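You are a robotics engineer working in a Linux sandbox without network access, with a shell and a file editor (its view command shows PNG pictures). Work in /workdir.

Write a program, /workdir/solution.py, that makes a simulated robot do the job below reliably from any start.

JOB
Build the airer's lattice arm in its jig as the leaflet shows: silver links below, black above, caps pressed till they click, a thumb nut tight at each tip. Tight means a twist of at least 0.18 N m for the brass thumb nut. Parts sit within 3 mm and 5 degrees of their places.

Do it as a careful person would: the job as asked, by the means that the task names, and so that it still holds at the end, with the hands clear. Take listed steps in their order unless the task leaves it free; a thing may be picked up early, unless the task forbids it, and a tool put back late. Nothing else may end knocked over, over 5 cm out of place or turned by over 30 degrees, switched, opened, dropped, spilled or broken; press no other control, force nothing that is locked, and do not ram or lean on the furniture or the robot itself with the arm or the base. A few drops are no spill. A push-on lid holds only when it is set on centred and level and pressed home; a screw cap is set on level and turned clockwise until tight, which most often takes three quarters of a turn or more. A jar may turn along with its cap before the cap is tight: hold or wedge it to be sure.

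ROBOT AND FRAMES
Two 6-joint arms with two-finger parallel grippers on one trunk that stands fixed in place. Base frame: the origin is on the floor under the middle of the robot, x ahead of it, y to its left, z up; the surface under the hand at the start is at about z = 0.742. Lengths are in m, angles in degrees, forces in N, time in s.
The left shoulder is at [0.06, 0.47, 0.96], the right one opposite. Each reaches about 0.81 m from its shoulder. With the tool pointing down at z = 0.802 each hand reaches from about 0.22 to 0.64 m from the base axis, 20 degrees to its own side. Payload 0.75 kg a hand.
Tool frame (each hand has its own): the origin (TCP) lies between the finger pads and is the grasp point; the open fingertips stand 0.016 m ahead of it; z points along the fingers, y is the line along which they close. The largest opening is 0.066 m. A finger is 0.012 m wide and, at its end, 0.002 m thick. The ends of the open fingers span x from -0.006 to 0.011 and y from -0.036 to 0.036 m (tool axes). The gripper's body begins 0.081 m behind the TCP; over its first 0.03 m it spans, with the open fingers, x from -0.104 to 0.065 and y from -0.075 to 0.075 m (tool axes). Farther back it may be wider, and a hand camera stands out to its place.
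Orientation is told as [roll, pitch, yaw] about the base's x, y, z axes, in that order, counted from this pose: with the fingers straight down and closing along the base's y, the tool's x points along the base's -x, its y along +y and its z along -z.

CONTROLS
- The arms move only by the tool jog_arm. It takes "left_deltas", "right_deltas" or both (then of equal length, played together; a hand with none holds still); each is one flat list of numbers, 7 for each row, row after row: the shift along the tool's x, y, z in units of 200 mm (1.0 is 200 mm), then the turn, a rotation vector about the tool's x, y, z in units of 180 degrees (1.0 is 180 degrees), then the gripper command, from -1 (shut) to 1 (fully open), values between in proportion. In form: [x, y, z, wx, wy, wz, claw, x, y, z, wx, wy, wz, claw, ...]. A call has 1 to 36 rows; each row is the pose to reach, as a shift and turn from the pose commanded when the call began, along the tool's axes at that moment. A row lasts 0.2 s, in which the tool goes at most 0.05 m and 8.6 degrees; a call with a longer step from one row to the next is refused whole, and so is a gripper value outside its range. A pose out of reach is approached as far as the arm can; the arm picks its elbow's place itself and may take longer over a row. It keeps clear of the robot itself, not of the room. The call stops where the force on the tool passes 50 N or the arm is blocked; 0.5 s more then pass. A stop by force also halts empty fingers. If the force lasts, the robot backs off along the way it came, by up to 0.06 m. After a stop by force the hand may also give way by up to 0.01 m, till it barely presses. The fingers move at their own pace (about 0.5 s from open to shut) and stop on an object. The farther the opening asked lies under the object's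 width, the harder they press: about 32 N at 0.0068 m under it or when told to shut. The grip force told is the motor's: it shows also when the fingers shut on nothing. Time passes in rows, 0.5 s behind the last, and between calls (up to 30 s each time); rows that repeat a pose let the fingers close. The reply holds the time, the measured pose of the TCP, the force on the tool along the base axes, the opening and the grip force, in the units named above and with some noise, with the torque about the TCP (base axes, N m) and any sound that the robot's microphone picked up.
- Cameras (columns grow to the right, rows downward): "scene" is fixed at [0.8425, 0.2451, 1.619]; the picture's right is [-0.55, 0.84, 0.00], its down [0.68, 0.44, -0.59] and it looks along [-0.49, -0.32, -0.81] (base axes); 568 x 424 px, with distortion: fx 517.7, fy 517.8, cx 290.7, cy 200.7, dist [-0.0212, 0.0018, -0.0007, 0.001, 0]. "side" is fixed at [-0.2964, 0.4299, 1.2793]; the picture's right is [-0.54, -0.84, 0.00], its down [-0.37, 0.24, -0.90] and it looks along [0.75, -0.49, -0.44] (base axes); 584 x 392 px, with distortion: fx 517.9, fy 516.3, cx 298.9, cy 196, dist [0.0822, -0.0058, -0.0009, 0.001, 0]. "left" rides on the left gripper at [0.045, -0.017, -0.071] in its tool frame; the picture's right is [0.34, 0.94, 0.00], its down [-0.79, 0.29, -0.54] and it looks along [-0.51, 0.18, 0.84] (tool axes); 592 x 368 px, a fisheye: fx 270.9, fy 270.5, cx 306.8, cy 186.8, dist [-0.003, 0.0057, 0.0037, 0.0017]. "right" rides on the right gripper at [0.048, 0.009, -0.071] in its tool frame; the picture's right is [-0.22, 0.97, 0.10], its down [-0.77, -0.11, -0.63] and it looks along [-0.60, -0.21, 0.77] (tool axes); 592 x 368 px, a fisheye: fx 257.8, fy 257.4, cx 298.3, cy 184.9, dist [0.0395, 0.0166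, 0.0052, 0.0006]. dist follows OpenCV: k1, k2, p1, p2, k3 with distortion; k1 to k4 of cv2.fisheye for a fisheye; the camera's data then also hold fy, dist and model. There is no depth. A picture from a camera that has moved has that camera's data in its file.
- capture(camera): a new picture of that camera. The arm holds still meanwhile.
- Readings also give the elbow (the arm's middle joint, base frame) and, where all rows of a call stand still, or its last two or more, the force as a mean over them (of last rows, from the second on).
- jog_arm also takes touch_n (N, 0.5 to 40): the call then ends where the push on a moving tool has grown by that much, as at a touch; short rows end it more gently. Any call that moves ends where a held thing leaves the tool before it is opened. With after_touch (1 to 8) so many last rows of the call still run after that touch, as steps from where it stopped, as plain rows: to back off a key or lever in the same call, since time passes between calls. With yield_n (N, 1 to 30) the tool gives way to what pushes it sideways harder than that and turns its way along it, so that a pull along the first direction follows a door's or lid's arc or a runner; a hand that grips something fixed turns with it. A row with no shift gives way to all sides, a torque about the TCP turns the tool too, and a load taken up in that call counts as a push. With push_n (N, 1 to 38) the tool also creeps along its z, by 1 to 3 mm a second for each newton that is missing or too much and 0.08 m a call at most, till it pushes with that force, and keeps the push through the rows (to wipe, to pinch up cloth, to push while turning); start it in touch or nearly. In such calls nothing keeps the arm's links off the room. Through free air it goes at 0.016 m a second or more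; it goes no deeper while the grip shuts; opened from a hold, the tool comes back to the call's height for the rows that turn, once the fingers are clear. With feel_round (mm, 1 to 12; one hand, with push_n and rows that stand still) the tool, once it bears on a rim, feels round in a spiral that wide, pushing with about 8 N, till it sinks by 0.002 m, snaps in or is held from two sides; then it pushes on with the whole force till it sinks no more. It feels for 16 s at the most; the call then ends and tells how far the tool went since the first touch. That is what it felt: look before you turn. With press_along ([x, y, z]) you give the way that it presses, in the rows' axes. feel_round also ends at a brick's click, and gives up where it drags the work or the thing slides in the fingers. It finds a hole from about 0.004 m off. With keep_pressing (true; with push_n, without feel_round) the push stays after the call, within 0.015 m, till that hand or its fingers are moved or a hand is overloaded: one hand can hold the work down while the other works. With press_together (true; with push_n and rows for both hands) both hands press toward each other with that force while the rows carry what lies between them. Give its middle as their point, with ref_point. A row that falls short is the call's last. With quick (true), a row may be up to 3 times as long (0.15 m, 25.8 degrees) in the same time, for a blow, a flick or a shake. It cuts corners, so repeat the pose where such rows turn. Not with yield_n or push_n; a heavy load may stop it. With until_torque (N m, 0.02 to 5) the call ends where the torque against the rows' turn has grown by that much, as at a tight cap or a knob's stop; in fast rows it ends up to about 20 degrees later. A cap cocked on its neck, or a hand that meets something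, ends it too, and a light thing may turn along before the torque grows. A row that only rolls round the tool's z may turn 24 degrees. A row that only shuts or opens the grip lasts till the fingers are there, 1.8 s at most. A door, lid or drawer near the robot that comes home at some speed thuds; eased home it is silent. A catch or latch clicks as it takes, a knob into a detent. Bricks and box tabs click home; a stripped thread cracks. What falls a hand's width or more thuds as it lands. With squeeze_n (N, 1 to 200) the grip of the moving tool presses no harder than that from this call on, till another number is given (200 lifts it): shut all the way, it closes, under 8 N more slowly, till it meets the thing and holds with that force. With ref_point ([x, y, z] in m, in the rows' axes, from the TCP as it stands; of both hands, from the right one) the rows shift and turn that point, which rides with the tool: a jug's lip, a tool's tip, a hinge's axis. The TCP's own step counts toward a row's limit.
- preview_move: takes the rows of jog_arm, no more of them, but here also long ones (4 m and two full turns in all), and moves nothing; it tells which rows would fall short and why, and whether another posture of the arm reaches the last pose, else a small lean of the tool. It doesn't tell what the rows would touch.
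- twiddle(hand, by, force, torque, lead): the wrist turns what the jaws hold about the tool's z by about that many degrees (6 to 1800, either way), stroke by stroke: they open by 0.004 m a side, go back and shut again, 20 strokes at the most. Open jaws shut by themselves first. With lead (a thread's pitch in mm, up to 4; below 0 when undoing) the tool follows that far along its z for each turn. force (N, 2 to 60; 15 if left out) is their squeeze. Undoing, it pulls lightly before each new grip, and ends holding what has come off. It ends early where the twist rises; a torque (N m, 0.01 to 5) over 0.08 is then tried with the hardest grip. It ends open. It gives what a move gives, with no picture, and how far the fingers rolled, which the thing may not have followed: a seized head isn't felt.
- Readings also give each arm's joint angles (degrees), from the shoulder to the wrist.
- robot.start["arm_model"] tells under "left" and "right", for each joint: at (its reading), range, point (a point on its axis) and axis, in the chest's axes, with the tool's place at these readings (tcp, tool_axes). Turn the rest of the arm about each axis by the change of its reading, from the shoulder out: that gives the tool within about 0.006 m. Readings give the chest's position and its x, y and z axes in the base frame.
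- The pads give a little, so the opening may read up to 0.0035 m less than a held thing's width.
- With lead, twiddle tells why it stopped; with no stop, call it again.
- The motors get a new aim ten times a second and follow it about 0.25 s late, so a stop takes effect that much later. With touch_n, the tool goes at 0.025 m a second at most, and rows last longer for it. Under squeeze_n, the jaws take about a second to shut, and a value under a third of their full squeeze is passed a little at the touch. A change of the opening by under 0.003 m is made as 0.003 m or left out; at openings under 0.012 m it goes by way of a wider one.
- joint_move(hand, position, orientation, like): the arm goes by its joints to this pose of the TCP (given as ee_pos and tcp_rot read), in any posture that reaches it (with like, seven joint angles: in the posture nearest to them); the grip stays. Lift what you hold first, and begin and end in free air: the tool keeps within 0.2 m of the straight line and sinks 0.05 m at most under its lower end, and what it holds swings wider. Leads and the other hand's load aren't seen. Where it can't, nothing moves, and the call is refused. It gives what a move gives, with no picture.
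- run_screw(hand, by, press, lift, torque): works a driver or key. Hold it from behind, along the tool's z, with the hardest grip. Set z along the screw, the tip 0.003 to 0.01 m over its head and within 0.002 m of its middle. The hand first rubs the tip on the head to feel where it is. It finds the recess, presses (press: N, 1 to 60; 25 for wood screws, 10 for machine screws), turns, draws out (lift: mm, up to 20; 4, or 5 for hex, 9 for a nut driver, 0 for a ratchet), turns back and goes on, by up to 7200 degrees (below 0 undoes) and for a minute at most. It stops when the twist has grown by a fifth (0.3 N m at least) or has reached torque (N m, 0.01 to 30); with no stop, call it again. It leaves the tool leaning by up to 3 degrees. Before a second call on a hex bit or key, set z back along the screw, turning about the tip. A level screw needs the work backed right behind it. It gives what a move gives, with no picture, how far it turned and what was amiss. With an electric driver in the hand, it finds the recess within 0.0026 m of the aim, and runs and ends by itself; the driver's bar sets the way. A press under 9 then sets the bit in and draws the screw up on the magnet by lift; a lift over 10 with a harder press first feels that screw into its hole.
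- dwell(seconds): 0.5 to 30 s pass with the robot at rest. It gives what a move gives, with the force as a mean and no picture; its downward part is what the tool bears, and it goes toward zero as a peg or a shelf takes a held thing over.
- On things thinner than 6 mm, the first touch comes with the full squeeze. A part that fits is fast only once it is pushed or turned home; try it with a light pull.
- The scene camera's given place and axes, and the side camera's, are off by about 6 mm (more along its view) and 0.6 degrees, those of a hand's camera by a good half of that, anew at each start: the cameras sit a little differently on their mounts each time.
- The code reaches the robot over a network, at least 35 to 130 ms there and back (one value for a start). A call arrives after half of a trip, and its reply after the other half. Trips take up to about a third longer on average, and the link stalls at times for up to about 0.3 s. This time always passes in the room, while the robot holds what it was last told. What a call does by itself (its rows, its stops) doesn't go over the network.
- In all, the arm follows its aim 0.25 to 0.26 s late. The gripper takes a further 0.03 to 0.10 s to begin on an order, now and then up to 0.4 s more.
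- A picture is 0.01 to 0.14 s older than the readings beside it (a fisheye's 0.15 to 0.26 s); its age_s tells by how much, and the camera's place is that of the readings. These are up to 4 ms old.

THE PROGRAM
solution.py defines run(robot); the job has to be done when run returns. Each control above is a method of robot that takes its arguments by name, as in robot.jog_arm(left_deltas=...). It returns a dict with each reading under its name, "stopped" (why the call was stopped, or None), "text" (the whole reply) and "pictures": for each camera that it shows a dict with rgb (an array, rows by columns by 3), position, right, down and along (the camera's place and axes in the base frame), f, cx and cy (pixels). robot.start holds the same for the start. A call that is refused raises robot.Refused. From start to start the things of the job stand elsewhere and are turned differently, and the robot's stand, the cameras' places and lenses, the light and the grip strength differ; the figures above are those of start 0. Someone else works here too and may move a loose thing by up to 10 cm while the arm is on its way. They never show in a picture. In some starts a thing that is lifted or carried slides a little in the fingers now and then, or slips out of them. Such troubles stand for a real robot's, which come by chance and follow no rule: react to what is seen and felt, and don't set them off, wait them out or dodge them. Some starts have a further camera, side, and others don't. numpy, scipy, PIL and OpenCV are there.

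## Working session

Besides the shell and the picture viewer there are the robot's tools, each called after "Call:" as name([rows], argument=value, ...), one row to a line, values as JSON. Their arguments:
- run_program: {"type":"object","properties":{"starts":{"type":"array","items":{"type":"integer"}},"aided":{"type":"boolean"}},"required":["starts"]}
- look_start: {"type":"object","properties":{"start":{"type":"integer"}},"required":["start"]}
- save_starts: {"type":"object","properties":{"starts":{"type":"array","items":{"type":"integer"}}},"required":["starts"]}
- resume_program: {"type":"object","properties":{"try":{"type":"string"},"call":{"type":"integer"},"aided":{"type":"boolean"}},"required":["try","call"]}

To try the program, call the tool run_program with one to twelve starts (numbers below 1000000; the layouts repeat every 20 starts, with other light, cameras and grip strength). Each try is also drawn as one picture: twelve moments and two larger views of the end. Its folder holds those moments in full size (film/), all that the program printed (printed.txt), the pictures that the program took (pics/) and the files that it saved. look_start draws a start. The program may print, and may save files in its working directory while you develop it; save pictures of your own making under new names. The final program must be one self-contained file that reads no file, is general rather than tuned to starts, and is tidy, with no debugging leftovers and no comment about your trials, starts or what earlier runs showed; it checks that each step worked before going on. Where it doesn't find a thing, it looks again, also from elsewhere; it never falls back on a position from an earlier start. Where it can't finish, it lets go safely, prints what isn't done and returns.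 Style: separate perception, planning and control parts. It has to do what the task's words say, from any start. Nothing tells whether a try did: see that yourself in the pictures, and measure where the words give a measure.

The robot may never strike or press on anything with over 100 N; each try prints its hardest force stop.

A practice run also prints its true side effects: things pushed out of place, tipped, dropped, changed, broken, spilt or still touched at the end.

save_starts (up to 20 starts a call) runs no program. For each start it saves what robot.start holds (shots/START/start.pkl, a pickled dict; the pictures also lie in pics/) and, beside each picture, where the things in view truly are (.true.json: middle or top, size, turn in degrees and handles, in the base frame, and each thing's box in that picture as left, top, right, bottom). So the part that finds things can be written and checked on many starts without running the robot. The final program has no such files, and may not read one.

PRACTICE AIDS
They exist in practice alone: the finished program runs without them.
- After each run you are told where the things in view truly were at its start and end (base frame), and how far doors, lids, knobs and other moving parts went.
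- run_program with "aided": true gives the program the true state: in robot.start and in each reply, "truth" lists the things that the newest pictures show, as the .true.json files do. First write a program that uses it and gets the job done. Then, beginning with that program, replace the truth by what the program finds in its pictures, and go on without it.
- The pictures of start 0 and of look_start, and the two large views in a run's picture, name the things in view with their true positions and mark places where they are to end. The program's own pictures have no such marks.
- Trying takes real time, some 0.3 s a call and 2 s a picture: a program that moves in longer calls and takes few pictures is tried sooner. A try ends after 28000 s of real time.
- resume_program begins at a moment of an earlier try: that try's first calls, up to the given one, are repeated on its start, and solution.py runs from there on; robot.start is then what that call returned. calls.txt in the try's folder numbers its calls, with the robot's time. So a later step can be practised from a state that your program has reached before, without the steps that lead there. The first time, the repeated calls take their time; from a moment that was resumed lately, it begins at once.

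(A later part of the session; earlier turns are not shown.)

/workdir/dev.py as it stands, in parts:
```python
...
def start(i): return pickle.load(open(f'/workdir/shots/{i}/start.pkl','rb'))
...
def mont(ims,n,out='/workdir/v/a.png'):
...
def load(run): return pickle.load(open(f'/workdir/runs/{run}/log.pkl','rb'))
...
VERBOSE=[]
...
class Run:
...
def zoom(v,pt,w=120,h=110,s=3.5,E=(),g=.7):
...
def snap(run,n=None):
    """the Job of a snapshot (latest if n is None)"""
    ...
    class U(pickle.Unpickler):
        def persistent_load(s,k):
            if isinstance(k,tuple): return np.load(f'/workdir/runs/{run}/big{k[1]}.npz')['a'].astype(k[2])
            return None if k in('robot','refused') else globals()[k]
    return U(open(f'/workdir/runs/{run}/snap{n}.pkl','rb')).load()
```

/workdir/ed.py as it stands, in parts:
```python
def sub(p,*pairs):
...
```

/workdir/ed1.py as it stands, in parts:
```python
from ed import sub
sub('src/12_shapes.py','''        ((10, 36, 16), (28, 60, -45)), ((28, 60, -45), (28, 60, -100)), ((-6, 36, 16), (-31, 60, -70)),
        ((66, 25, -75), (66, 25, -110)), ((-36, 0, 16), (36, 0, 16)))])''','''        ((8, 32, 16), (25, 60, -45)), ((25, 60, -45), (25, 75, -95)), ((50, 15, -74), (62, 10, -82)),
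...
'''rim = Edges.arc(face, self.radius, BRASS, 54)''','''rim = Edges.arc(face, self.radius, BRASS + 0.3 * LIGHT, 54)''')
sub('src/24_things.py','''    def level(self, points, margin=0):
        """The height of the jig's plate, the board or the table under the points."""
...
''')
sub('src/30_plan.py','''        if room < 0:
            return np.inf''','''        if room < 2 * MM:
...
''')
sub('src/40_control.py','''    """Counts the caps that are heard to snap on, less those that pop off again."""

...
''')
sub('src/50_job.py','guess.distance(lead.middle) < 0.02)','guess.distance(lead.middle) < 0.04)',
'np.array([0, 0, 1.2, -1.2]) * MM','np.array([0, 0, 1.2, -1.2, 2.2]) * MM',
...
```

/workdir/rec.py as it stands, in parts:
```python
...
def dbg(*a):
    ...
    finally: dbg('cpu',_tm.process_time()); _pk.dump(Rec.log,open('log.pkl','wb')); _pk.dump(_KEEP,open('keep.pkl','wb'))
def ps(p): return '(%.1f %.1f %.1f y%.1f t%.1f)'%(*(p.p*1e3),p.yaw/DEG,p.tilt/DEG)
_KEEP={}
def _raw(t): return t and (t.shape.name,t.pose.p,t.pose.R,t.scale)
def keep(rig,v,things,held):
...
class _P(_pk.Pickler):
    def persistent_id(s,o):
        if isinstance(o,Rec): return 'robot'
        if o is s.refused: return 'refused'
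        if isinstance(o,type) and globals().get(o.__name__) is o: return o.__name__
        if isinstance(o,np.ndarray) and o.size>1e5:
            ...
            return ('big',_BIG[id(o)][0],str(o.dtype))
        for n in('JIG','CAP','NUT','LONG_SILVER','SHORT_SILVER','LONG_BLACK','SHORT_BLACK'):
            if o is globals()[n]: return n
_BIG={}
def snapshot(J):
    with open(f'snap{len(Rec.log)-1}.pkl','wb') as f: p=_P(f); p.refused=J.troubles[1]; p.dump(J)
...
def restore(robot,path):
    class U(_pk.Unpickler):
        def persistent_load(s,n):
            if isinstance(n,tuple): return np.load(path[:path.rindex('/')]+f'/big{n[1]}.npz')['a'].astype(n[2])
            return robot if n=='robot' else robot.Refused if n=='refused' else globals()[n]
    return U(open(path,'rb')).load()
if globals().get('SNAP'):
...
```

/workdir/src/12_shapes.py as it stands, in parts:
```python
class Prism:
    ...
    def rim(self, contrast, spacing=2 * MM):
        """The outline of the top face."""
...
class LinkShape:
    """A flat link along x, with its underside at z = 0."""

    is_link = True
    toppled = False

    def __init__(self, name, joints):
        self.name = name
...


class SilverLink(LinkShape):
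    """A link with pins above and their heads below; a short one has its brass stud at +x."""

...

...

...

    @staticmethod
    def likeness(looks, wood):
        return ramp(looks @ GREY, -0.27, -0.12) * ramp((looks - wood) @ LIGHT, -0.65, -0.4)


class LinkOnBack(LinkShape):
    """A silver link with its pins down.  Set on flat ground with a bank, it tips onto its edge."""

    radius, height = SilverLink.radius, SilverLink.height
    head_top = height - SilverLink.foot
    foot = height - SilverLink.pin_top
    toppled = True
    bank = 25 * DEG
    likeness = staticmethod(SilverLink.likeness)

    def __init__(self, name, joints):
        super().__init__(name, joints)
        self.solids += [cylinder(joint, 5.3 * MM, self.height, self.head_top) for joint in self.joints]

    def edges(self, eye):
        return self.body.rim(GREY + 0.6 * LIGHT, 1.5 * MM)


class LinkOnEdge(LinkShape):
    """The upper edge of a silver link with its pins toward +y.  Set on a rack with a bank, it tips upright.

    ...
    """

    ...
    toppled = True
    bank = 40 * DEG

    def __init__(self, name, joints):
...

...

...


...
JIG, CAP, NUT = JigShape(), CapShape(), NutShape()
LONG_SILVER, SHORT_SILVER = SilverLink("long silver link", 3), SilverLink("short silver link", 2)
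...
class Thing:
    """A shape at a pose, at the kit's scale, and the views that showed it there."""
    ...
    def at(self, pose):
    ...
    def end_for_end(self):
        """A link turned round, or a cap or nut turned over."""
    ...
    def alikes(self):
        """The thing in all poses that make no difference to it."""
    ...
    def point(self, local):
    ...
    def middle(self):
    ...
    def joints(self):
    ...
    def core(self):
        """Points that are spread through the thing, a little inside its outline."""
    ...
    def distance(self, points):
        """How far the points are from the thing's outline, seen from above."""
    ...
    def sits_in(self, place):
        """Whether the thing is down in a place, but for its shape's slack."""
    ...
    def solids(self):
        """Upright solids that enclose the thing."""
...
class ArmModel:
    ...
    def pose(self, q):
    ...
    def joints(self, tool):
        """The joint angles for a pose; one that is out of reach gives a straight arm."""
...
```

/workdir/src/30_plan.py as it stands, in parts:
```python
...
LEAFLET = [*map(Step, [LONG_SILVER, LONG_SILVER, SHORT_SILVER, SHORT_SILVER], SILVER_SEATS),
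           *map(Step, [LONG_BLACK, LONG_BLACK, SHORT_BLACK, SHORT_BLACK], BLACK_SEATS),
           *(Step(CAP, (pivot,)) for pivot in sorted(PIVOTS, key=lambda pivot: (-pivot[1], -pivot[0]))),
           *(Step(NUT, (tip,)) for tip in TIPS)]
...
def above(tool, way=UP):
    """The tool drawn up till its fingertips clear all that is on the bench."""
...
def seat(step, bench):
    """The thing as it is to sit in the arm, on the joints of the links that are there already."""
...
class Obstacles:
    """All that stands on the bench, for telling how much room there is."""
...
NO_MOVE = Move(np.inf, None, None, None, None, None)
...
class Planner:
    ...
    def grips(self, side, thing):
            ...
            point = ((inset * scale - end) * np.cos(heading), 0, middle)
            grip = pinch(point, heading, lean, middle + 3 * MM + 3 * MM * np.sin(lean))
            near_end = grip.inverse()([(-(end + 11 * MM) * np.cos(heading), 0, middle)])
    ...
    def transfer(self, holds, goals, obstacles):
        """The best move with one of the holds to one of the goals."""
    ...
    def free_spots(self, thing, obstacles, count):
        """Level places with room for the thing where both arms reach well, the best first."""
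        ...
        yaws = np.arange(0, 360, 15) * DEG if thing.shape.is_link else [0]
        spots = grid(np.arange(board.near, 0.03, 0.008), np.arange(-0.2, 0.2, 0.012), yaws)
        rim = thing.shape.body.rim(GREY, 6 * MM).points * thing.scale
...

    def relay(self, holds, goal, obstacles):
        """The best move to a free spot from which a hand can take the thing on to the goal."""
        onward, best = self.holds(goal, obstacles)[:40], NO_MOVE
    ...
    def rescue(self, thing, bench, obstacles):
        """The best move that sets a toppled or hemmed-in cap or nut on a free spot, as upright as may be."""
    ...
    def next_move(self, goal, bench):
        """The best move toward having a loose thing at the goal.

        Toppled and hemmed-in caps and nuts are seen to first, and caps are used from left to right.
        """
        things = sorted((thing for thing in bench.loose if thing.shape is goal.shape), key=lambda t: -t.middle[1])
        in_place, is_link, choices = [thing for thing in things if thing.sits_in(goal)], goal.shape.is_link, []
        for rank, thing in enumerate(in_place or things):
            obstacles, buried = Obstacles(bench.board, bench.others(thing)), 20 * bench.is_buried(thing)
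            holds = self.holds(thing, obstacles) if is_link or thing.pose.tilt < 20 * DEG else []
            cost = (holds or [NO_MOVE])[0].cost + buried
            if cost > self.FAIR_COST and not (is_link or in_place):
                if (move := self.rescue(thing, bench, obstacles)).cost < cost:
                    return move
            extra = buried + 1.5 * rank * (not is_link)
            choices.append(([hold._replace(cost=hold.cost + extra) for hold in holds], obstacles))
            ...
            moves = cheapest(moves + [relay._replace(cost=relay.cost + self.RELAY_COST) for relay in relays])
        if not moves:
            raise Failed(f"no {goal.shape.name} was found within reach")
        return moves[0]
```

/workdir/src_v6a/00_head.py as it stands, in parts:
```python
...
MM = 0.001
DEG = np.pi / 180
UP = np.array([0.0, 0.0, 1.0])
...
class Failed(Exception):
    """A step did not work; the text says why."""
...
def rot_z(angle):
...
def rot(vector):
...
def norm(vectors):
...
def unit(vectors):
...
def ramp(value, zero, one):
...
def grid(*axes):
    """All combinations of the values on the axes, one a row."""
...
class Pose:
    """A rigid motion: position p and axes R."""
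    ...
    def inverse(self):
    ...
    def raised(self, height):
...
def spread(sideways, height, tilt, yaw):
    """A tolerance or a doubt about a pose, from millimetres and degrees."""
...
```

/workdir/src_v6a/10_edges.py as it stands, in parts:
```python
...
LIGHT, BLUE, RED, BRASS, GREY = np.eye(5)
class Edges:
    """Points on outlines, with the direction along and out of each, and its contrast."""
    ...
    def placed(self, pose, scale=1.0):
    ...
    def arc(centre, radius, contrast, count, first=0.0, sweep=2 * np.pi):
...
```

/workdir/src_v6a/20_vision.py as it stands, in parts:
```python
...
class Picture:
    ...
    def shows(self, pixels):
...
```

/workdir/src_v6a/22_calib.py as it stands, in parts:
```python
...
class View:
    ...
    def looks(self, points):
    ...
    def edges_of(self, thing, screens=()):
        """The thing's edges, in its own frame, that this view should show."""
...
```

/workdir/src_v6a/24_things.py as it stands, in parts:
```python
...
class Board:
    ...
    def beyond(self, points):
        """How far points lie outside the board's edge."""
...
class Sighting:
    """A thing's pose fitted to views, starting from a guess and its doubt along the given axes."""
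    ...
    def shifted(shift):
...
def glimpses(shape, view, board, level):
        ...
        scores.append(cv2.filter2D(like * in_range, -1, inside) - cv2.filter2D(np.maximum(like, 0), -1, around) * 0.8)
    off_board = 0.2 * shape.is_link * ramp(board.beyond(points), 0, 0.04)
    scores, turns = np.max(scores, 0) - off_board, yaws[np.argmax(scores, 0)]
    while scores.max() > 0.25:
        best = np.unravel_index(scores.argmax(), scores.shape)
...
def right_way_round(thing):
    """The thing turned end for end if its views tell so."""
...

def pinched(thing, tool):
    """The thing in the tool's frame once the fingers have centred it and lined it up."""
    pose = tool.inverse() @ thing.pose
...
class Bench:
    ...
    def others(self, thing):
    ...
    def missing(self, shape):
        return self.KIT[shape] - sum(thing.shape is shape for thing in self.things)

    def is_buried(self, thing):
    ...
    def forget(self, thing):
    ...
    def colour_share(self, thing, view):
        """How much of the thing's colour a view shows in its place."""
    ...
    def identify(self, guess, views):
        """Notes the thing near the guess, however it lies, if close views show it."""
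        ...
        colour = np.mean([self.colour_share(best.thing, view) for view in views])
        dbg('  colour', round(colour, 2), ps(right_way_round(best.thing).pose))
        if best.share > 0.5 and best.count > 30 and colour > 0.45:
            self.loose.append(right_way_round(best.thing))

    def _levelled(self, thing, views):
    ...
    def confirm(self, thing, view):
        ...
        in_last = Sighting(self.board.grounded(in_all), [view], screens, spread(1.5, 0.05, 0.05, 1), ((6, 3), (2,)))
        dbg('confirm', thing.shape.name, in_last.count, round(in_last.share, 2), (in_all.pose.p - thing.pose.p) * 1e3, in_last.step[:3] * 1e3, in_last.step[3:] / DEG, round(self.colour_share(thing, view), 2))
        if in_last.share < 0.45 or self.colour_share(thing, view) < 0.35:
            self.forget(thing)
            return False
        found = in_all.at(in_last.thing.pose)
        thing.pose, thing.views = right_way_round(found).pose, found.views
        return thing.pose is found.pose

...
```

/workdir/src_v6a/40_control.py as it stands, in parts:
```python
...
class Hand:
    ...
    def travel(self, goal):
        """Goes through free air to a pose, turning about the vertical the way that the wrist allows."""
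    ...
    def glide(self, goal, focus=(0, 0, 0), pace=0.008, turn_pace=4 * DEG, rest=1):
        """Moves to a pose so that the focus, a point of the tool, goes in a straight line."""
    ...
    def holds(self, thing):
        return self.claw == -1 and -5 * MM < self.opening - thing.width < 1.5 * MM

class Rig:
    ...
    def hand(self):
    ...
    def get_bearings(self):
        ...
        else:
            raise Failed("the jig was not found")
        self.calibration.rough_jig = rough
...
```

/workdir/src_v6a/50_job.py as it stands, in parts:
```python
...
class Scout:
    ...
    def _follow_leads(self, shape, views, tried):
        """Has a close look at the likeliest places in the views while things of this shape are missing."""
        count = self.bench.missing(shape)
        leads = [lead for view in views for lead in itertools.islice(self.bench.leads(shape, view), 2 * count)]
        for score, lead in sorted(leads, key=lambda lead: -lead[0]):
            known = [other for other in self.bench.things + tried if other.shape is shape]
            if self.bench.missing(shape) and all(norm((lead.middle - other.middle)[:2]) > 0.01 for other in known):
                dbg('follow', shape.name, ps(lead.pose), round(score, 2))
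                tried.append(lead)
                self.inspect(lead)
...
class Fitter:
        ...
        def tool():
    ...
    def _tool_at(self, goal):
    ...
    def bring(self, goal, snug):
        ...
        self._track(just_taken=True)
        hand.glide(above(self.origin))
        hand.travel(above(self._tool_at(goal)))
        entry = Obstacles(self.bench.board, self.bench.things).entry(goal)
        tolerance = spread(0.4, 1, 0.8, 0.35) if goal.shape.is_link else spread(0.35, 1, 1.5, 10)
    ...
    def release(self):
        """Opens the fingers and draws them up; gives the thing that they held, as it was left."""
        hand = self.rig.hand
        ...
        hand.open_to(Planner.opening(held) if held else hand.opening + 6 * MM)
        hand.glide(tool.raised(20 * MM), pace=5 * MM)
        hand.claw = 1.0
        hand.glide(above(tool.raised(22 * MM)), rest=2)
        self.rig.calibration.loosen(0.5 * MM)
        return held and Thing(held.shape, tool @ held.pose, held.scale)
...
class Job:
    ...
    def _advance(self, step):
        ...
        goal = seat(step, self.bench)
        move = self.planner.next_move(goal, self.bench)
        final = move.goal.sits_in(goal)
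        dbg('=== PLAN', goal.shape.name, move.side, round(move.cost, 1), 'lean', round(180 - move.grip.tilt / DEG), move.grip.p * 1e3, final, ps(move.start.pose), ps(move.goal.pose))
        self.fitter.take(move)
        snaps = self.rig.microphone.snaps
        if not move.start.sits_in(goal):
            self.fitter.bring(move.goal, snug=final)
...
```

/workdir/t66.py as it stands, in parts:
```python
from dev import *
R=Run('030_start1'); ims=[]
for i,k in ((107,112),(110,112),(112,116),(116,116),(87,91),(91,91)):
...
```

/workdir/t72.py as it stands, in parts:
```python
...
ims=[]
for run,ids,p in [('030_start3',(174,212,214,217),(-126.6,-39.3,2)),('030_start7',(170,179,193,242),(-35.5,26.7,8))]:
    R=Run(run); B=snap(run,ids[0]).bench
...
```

View /workdir/v/a.png

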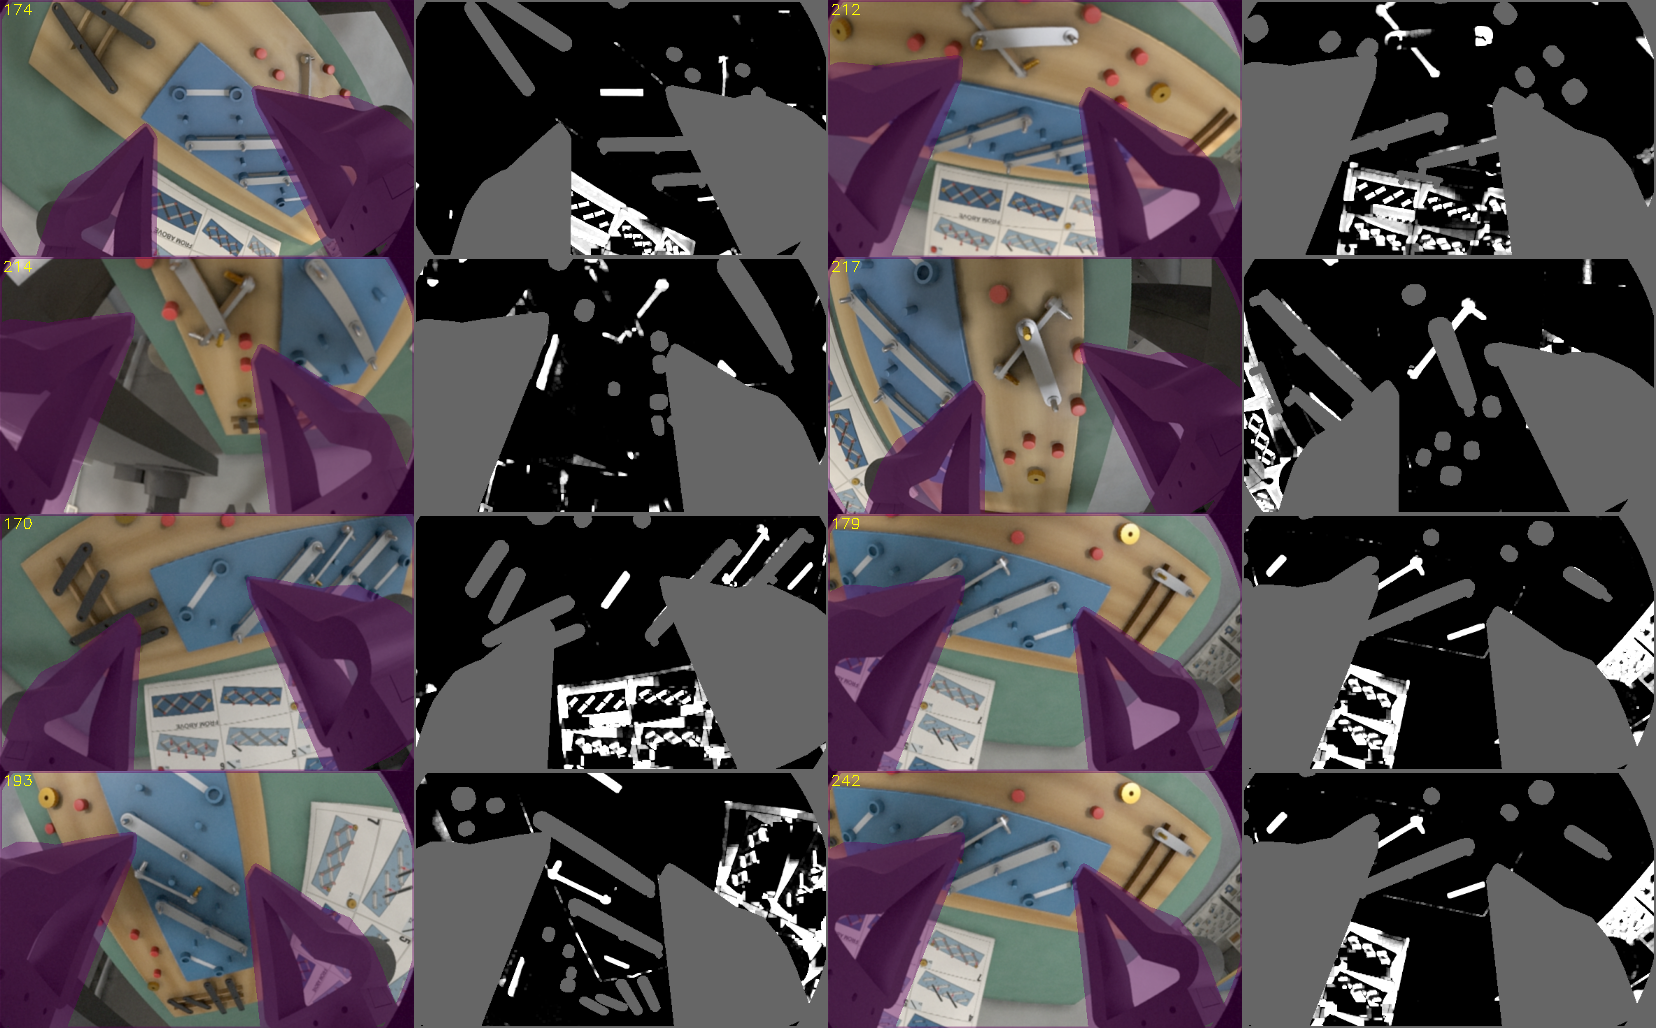

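```bash
cd /workdir && python - <<'E'
from ed import sub
sub('src/12_shapes.py',
'''    """A flat link along x, with its underside at z = 0."""

    is_link = True
    toppled = False
''','''    """A flat link along x, with its underside at z = 0.  Fingers that take it reach below that by the overlap."""

    is_link = True
    toppled = False
    overlap = 3 * MM
    slack = 0
''',
'''    bank = 40 * DEG
''','''    overlap = 7.5 * MM
    bank = 40 * DEG
''')
sub('src/24_things.py',
'''    off_board = 0.2 * shape.is_link * ramp(board.beyond(points), 0, 0.04)
    scores, turns = np.max(scores, 0) - off_board, yaws[np.argmax(scores, 0)]
''','''    at_leaflet = (points[..., 0] > board.far) & (abs(points[..., 1]) < JIG.half[1])
    unlikely = shape.is_link * (0.2 * ramp(board.beyond(points), 0, 0.04) + at_leaflet)
    scores, turns = np.max(scores, 0) - unlikely, yaws[np.argmax(scores, 0)]
''',
'''def pinched(thing, tool):
''','''def shows_heads(link):
    """Whether a silver link's joints are of an even colour, as its flat heads are; pins mirror many colours."""
    disc = np.concatenate([Edges.arc(LinkOnBack.head_top * UP, size * MM, GREY, 8).points for size in (1, 2.3, 3.5)])
    discs = [link.point(joint + disc) for joint in link.shape.joints]
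    mottling = [np.std(view.looks(disc) @ BLUE) for view in link.views for disc in discs if view.shows(disc).all()]
    dbg('  mottling', np.array(mottling))
    return len(mottling) > 1 and np.mean(mottling) < 0.04


def pin_contrast(link):
    """How much the places of the pins of a link on its edge differ from the ground on both their sides."""
    pins = grid(link.shape.joints[:, 0], np.array([5, 8, 11]) * MM, [-8 * MM])
    points = link.point(pins + np.outer([0, -6 * MM, 6 * MM], (1, 0, 0))[:, None])
    return sum(np.minimum(norm(looks[1:] - looks[0]).min(0), 0.8) @ view.shows(points).all(0)
               for view in link.views for looks in [view.looks(points)])


def as_it_lies(thing):
    """The thing with what its outline leaves open settled by its views."""
    if isinstance(thing.shape, LinkOnEdge):
        return max((link.at(link.pose @ Pose((shift * MM, 0, 0)))
                    for link in (thing, thing.end_for_end()) for shift in range(-14, 15)), key=pin_contrast)
    if isinstance(thing.shape, SilverLink) and shows_heads(thing):
        return Thing(thing.shape.on_back, thing.pose, thing.scale, thing.views)
    return right_way_round(thing)


def pinched(thing, tool):
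''',
'''        return self.KIT[shape] - sum(thing.shape is shape for thing in self.things)
''','''        return self.KIT[shape] - sum(thing.shape.name == shape.name for thing in self.things)

    def spares(self, shape):
        """The loose things of a kind, however they lie, from left to right."""
        return sorted((thing for thing in self.loose if thing.shape.name == shape.name), key=lambda t: -t.middle[1])
''',
'''        dbg('  colour', round(colour, 2), ps(right_way_round(best.thing).pose))
        if best.share > 0.5 and best.count > 30 and colour > 0.45:
            self.loose.append(right_way_round(best.thing))
''','''        dbg('  colour', round(colour, 2), ps(as_it_lies(best.thing).pose), type(as_it_lies(best.thing).shape).__name__)
        if best.share > (0.65 if shape.toppled else 0.5) and best.count > 30 and colour > 0.45:
            self.loose.append(as_it_lies(best.thing))
''',
"round(self.colour_share(thing, view), 2))\n        if in_last.share < 0.45 or self.colour_share(thing, view) < 0.35:\n            self.forget(thing)\n            return False\n        found = in_all.at(in_last.thing.pose)\n        thing.pose, thing.views = right_way_round(found).pose, found.views\n",
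"round(self.colour_share(thing, view), 2))\n        found = in_all.at(in_last.thing.pose)\n        thing.pose, thing.views = right_way_round(found).pose, found.views\n        if in_last.share < 0.45 or self.colour_share(thing, view) < 0.35:\n            self.forget(thing)\n            return False\n")
sub('src/30_plan.py',
'middle + 3 * MM + 3 * MM * np.sin(lean))','middle + shape.overlap + 3 * MM * np.sin(lean))',
'np.arange(-0.2, 0.2, 0.012)','np.arange(-0.26, 0.26, 0.012)',
'''    def relay(self, holds, goal, obstacles):
''','''    @staticmethod
    def rack_spots(link, bench):
        """Places for a link across the rails of either rack, with a cost for the want of room."""
        rails, height = bench.board.rails, bench.board.rack - link.shape.foot * link.scale
        for rack, (share, yaw) in itertools.product((rails[:2], rails[2:]), grid(np.linspace(0.1, 0.9, 25), [90, -90])):
            place = np.mean([rail.a + share * (rail.b - rail.a) for rail in rack], 0)
            spot = link.at(Pose(np.r_[place, height], rot_z(yaw * DEG)))
            room = min(other.distance(spot.core()).min() for other in bench.others(link))
            yield (max(0, 24 * MM - room) / (4 * MM)) ** 2, spot

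    def righting(self, link, bench, obstacles):
        """The best move that sets a toppled link down with a bank, so that it tips over onto a free spot."""
        foot = Pose(link.shape.foot * link.scale * UP)
        bank = foot @ Pose((0, SilverLink.radius, 0), rot((link.shape.bank, 0, 0))) @ foot.inverse()
        on_edge = isinstance(link.shape, LinkOnEdge)
        best, holds = NO_MOVE, self.holds(link, obstacles)[:60]
        for cost, spot in self.rack_spots(link, bench) if on_edge else self.free_spots(link, obstacles, 80):
            move = self.transfer(holds, [alike.at(alike.pose @ bank) for alike in spot.alikes()], obstacles)
            if cost + move.cost < best.cost:
                best = move._replace(cost=cost + move.cost)
        return best

    def relay(self, holds, goal, obstacles):
''',
'''        """The best move toward having a loose thing at the goal.

        Toppled and hemmed-in caps and nuts are seen to first, and caps are used from left to right.
        """
        things = sorted((thing for thing in bench.loose if thing.shape is goal.shape), key=lambda t: -t.middle[1])
        in_place, is_link, choices = [thing for thing in things if thing.sits_in(goal)], goal.shape.is_link, []
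        for rank, thing in enumerate(in_place or things):
            obstacles, buried = Obstacles(bench.board, bench.others(thing)), 20 * bench.is_buried(thing)
            holds = self.holds(thing, obstacles) if is_link or thing.pose.tilt < 20 * DEG else []
            cost = (holds or [NO_MOVE])[0].cost + buried
            if cost > self.FAIR_COST and not (is_link or in_place):
                if (move := self.rescue(thing, bench, obstacles)).cost < cost:
                    return move
''','''        """The best move toward having a loose thing at the goal, or None.

        Things that are in the way, toppled or hemmed in are seen to first, and caps are used from left to right.
        """
        things, is_link, choices = bench.spares(goal.shape), goal.shape.is_link, []
        in_place = [thing for thing in things if thing.sits_in(goal)]
        in_the_way = [thing for thing in things if is_link and goal.distance(thing.core()).min() < 10 * MM]
        for rank, thing in enumerate(in_place or in_the_way or things):
            obstacles, buried = Obstacles(bench.board, bench.others(thing)), 20 * bench.is_buried(thing)
            toppled = thing.shape.toppled if is_link else thing.pose.tilt > 20 * DEG
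            holds = [] if toppled else self.holds(thing, obstacles)
            cost = (holds or [NO_MOVE])[0].cost + buried
            if toppled or cost > self.FAIR_COST and not (is_link or in_place):
                move = (self.righting if is_link else self.rescue)(thing, bench, obstacles)
                if move.cost < cost:
                    return move
''',
'''        if not moves:
            raise Failed(f"no {goal.shape.name} was found within reach")
        return moves[0]
''','''        return moves[0] if moves else None
''')
sub('src/40_control.py','return self.claw == -1 and -5 * MM < self.opening - thing.width < 1.5 * MM',
 'return self.claw == -1 and max(thing.width - 5 * MM, 0.5 * MM) < self.opening < thing.width + 1.5 * MM')
sub('src/50_job.py',
'''        count = self.bench.missing(shape)
        leads = [lead for view in views for lead in itertools.islice(self.bench.leads(shape, view), 2 * count)]
        for score, lead in sorted(leads, key=lambda lead: -lead[0]):
            known = [other for other in self.bench.things + tried if other.shape is shape]
            if self.bench.missing(shape) and all(norm((lead.middle - other.middle)[:2]) > 0.01 for other in known):
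                dbg('follow', shape.name, ps(lead.pose), round(score, 2))
''','''        count, guises = self.bench.missing(shape), [shape, shape.on_edge] if isinstance(shape, SilverLink) else [shape]
        leads = [lead for view, guise in itertools.product(views, guises)
                 for lead in itertools.islice(self.bench.leads(guise, view), 2 * count)]
        for _, lead in sorted(leads, key=lambda lead: -lead[0]):
            known = [other for other in self.bench.things + tried if other.shape is lead.shape]
            if self.bench.missing(shape) and all(norm((lead.middle - other.middle)[:2]) > 0.01 for other in known):
                dbg('follow', shape.name, type(lead.shape).__name__, ps(lead.pose), round(_, 2))
''',
'''        hand.glide(above(self.origin))
        hand.travel(above(self._tool_at(goal)))
''','''        hanging = 12 * MM * goal.shape.toppled
        hand.glide(above(self.origin).raised(hanging))
        hand.travel(above(self._tool_at(goal)).raised(hanging))
''',
'''        hand.glide(tool.raised(20 * MM), pace=5 * MM)
        hand.claw = 1.0
        hand.glide(above(tool.raised(22 * MM)), rest=2)
''','''        bank = tool.R[2, 1]
        way = unit(UP - bank * tool.R[:, 1])
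        hand.glide(tool.shifted((20 + 40 * abs(bank)) * MM * way), pace=5 * MM)
        hand.claw = 1.0
        hand.glide(above(tool.shifted(22 * MM * way), way).raised(30 * MM * abs(bank)), rest=2)
''',
'"""Opens the fingers and draws them up; gives','"""Opens the fingers and draws them up along their pads; gives',
'''        move = self.planner.next_move(goal, self.bench)
''','''        move = self.planner.next_move(goal, self.bench)
        if not move:
            for thing in self.bench.spares(step.shape):
                self.bench.forget(thing)
            raise Failed(f"no {step.shape.name} was found within reach")
''',
"dbg('=== PLAN', goal.shape.name,","dbg('=== PLAN', goal.shape.name, type(move.thing.shape).__name__ * move.thing.shape.toppled,")
sub('rec.py',"return t and (t.shape.name,","return t and (t.shape.name+type(t.shape).__name__*t.shape.toppled,",
"            if o is globals()[n]: return n\n","            if o is globals()[n]: return n\n        if isinstance(o,(LinkOnBack,LinkOnEdge)): return ('LONG' if len(o.joints)==3 else 'SHORT')+'_SILVER.on_'+type(o).__name__[6:].lower()\n",
"else globals()[n]\n","else eval(n)\n")
sub('dev.py',"def ps(p)","SH.update({s.name+type(s).__name__:s for p in(LONG_SILVER,SHORT_SILVER) for s in(p.on_back,p.on_edge)})\ndef ps(p)","else globals()[k]","else eval(k)")
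E
cat > t73.py <<'E'
from dev import *
VERBOSE.append(1); ims=[]
for run,ids,p,sh,n in [('030_start3',(214,217),(-118,-42),SHORT_SILVER.on_edge,3),('030_start3',(212,214),(-118,-42),SHORT_SILVER.on_edge,3),('030_start7',(193,170),(-30,15),SHORT_SILVER.on_edge,2),('030_start7',(179,193),(-30,15),SHORT_SILVER.on_edge,2),('030_start1',(107,110),(-48,315),LONG_SILVER,1),('030_start1',(249,252),(-48,315),LONG_SILVER,1)]:
    R=Run(run); J=snap(run,ids[0]); B=J.bench; V=[R[i] for i in ids]
    B.loose=[t for t in V[0].things if not any(t.sits_in(f) for f in B.fitted.values() if f.shape is t.shape)]; k=len(B.loose)
    g=min((l for _,l in itertools.islice(B.leads(sh,V[0]),8)),key=lambda l:norm(l.pose.p[:2]-np.array(p)*MM))
    B.identify(g,V)
    if len(B.loose)==k: print('not found'); continue
    t=B.loose[-1]
    for v in V:
        P=[v.edges_of(t).placed(v.into@t.pose,t.scale)]+[v.into(t.point(s.rim(GREY).points)) for s in t.shape.solids[1:]]
        ims.append(zoom(v,t.middle,240,180,1.7,P))
    t0=time.time(); m=J.planner.next_move(seat(LEAFLET[len(B.fitted)],B),B)
    print('PLAN',m and (m.side,round(m.cost,1),ps(m.start.pose),ps(m.goal.pose),m.grip.p*1e3,round(180-m.grip.tilt/DEG),J.planner.calibration.joints(m.side,m.start.pose@m.grip)/DEG,J.planner.calibration.joints(m.side,m.goal.pose@m.grip)/DEG),round(time.time()-t0,1),'s')
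mont(ims,4)
E
python t73.py; python - <<'E'
import pickle,glob
for run in ('023_start0','023_start3','023_start5'):
    try: L=pickle.load(open(f'/workdir/runs/{run}/log.pkl','rb'))
    except Exception as e: continue
    print(run,sorted({r[s+'_gripper_width'] for n,k,r in L for s in('left','right') if s+'_gripper_width' in r})[:4])
E
grep -l STAMP runs/02*/dev.txt | head
```

```text
identify short silver link [(55, 0.48, '(-117.0 -39.1 7.7 y48.2 t34.4)'), (59, 0.51, '(-119.9 -42.2 6.8 y47.0 t36.6)'), (39, 0.34, '(-119.7 -42.4 8.6 y48.3 t0.0)')]
  colour 0.76 (-121.9 -44.4 6.7 y47.0 t36.6) LinkOnEdge
not found
identify short silver link [(39, 0.34, '(-118.7 -41.4 8.8 y49.3 t7.3)'), (40, 0.35, '(-112.1 -37.7 2.7 y50.6 t9.3)'), (38, 0.33, '(-113.8 -36.4 8.3 y49.7 t0.0)')]
  colour 0.65 (-117.2 -43.9 2.0 y50.6 t9.3) LinkOnEdge
not found
identify short silver link [(44, 0.66, '(-30.4 11.6 4.1 y134.4 t3.9)'), (83, 0.77, '(-33.3 23.3 16.5 y135.6 t27.9)'), (80, 0.74, '(-32.9 23.7 17.0 y135.9 t0.0)')]
  colour 1.0 (-34.4 25.1 17.0 y-44.1 t0.0) LinkOnEdge
PLAN ('left', 5.4, '(-34.4 25.1 17.0 y-44.1 t0.0)', '(-52.6 295.0 19.1 y90.0 t40.0)', array([-12.46,   0.  ,   8.99]), 20, array([-45.06,  37.49,  93.16,   1.29,  31.23,  -2.79]), array([ -21.17,   53.53,   70.38,    5.52,  101.25, -105.82])) 1.4 s
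identify short silver link [(76, 0.71, '(-41.1 33.0 15.3 y134.9 t36.5)'), (84, 0.76, '(-45.8 37.4 15.9 y133.1 t33.3)'), (72, 0.64, '(-46.0 37.1 17.1 y133.4 t0.0)')]
  colour 0.74 (-36.2 27.1 16.6 y-46.9 t33.3) LinkOnEdge
PLAN ('left', 1.9, '(-36.2 27.1 16.6 y-46.9 t33.3)', '(-28.7 295.0 19.1 y90.0 t40.0)', array([-5.05,  0.  ,  8.51]), 5, array([-57.49,  49.26,  75.36,  40.  ,  62.54, -32.17]), array([ -14.19,   54.75,   65.92,   -4.6 ,  100.9 , -102.21])) 1.6 s
identify long silver link [(305, 0.91, '(-48.3 315.0 9.6 y99.0 t0.4)'), (305, 0.91, '(-48.3 315.0 9.6 y99.0 t0.4)'), (303, 0.91, '(-48.3 315.0 9.7 y99.1 t0.1)')]
  mottling [0.02 0.01 0.1  0.01 0.  ]
  mottling [0.02 0.01 0.1  0.01 0.  ]
  colour 0.94 (-48.3 315.0 9.7 y99.1 t0.1) LinkOnBack
  mottling [0.02 0.01 0.1  0.01 0.  ]
PLAN ('left', 0.5, '(-48.3 315.0 9.7 y-80.9 t0.1)', '(-22.5 221.3 8.0 y-0.0 t25.0)', array([-37.07,   0.  ,  12.6 ]), 0, array([-14.23,  26.05, 109.79,  -2.98,  45.83,  58.1 ]), array([-38.68,  45.18,  77.57,  15.52,  77.47, -54.73])) 1.3 s
identify long silver link [(291, 0.88, '(-49.5 314.8 9.6 y100.0 t0.3)'), (291, 0.88, '(-49.5 314.8 9.6 y100.0 t0.3)'), (291, 0.88, '(-49.5 314.8 9.6 y100.1 t0.2)')]
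  mottling [0.02 0.01 0.11 0.01 0.01]
  mottling [0.02 0.01 0.11 0.01 0.01]
  colour 0.89 (-49.5 314.8 9.6 y100.1 t0.2) LinkOnBack
  mottling [0.02 0.01 0.11 0.01 0.01]
PLAN ('left', 0.4, '(-49.5 314.8 9.6 y-79.9 t0.2)', '(-22.5 221.3 8.0 y-0.0 t25.0)', array([-37.07,   0.  ,  12.6 ]), 0, array([-14.37,  25.84, 110.18,  -2.95,  45.67,  56.94]), array([-38.68,  45.18,  77.57,  15.52,  77.47, -54.73])) 1.3 s
runs/024_start40/dev.txt
runs/025_start40/dev.txt
runs/027_start40/dev.txt
```

View /workdir/v/a.png

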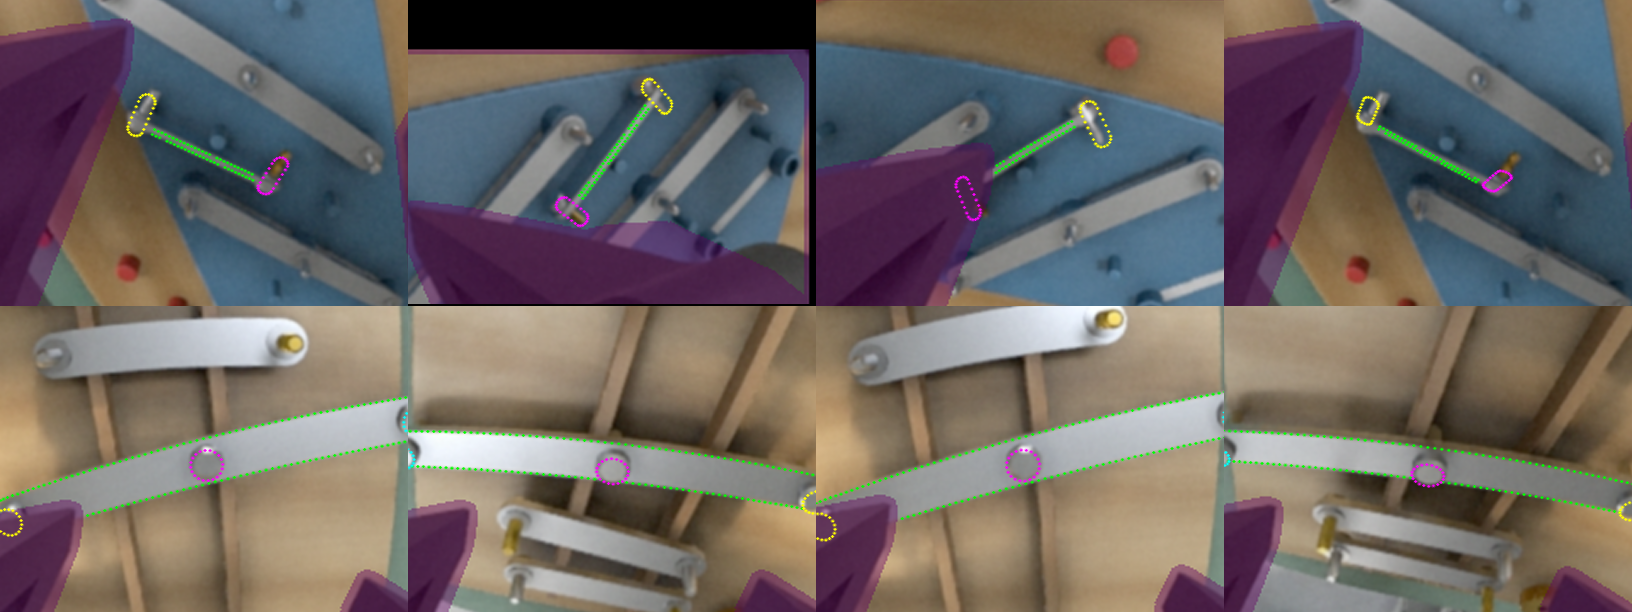

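```bash
cd /workdir && cat > t74.py <<'E'
from dev import *
R=Run('030_start1'); J=snap('030_start1',107); sc=J.rig.calibration.scale
t=Thing(LONG_SILVER,Pose(np.array([-48.3,315.0,9.7])*MM,rot_z(99.1*DEG)),sc,[R[i] for i in(107,110,112,116)])
VERBOSE.append(1)
for h in (4.5,5.5,6.5,7.5,8.2):
    LinkOnBack.head_top=h*MM; print(h,shows_heads(t))
ims=[]
for v in t.views[:2]:
    for j in t.shape.joints[1:]:
        ims.append(zoom(v,t.point(j),60,50,6.5,[v.into(t.point(Edges.arc(j+z*MM*UP,5.3*MM,GREY,16).points)) for z in(5.5,8.2)]))
for run,ids,p,y in [('030_start3',(174,212,214,217,221,226),(-119,-42,9.8),48.3),('030_start7',(170,179,193),(-34.4,25.1,17),-44.1)]:
  R=Run(run); sc=snap(run).rig.calibration.scale
  for r in (1.5,1.7,1.9,2.1,2.3):
    LinkOnEdge.radius=r*MM; out=[]
    for i in ids:
        v=R[i]; t=Thing(SHORT_SILVER.on_edge,Pose(np.array(p)*MM,rot_z(y*DEG)),sc)
        s=Sighting(t,[v],R[221].things if run[-1]=='3' and i>200 else (),spread(1.5,.05,.05,1),((6,3),(2,))); out.append((s.count,round(s.share,2)))
        if r==1.9 and i!=174: ims.append(zoom(v,t.middle,180,150,390/180,[v.edges_of(s.thing)[::2].placed(v.into@s.thing.pose,sc)]))
    print(run,r,out)
mont(ims,4)
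L=load('027_start40'); print(sorted({r[s+'_gripper_width'] for n,k,r in L for s in('left','right') if s+'_gripper_width' in r})[:6])
E
python t74.py
```

```text
  mottling [0.01 0.03 0.01 0.01 0.03 0.02 0.02 0.01 0.03 0.02 0.02]
4.5 True
  mottling [0.01 0.02 0.01 0.01 0.02 0.03 0.02 0.01 0.02 0.02 0.02]
5.5 True
  mottling [0.01 0.02 0.02 0.01 0.01 0.05 0.02 0.01 0.03 0.02 0.02]
6.5 True
  mottling [0.02 0.01 0.07 0.01 0.01 0.08 0.01 0.01 0.07 0.02 0.02]
7.5 True
  mottling [0.02 0.01 0.11 0.01 0.01 0.1  0.01 0.01 0.11 0.02 0.01]
8.2 True
030_start3 1.5 [(32, 1.0), (20, 0.56), (16, 0.48), (18, 0.5), (19, 0.53), (18, 0.5)]
030_start3 1.7 [(32, 1.0), (26, 0.72), (23, 0.68), (25, 0.69), (25, 0.69), (21, 0.58)]
030_start3 1.9 [(31, 1.0), (36, 1.0), (35, 1.0), (34, 0.94), (36, 1.0), (34, 0.94)]
030_start3 2.1 [(31, 1.0), (36, 1.0), (35, 1.0), (36, 1.0), (36, 1.0), (35, 0.97)]
030_start3 2.3 [(30, 0.97), (36, 1.0), (35, 1.0), (35, 0.97), (21, 0.58), (22, 0.61)]
030_start7 1.5 [(39, 0.72), (29, 0.67), (37, 0.69)]
030_start7 1.7 [(51, 0.94), (40, 0.93), (51, 0.94)]
030_start7 1.9 [(55, 1.0), (43, 1.0), (54, 1.0)]
030_start7 2.1 [(55, 1.0), (41, 1.0), (54, 1.0)]
030_start7 2.3 [(55, 1.0), (41, 1.0), (54, 1.0)]
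[0.0, 0.006, 0.0062, 0.0132, 0.0134, 0.0136]
```

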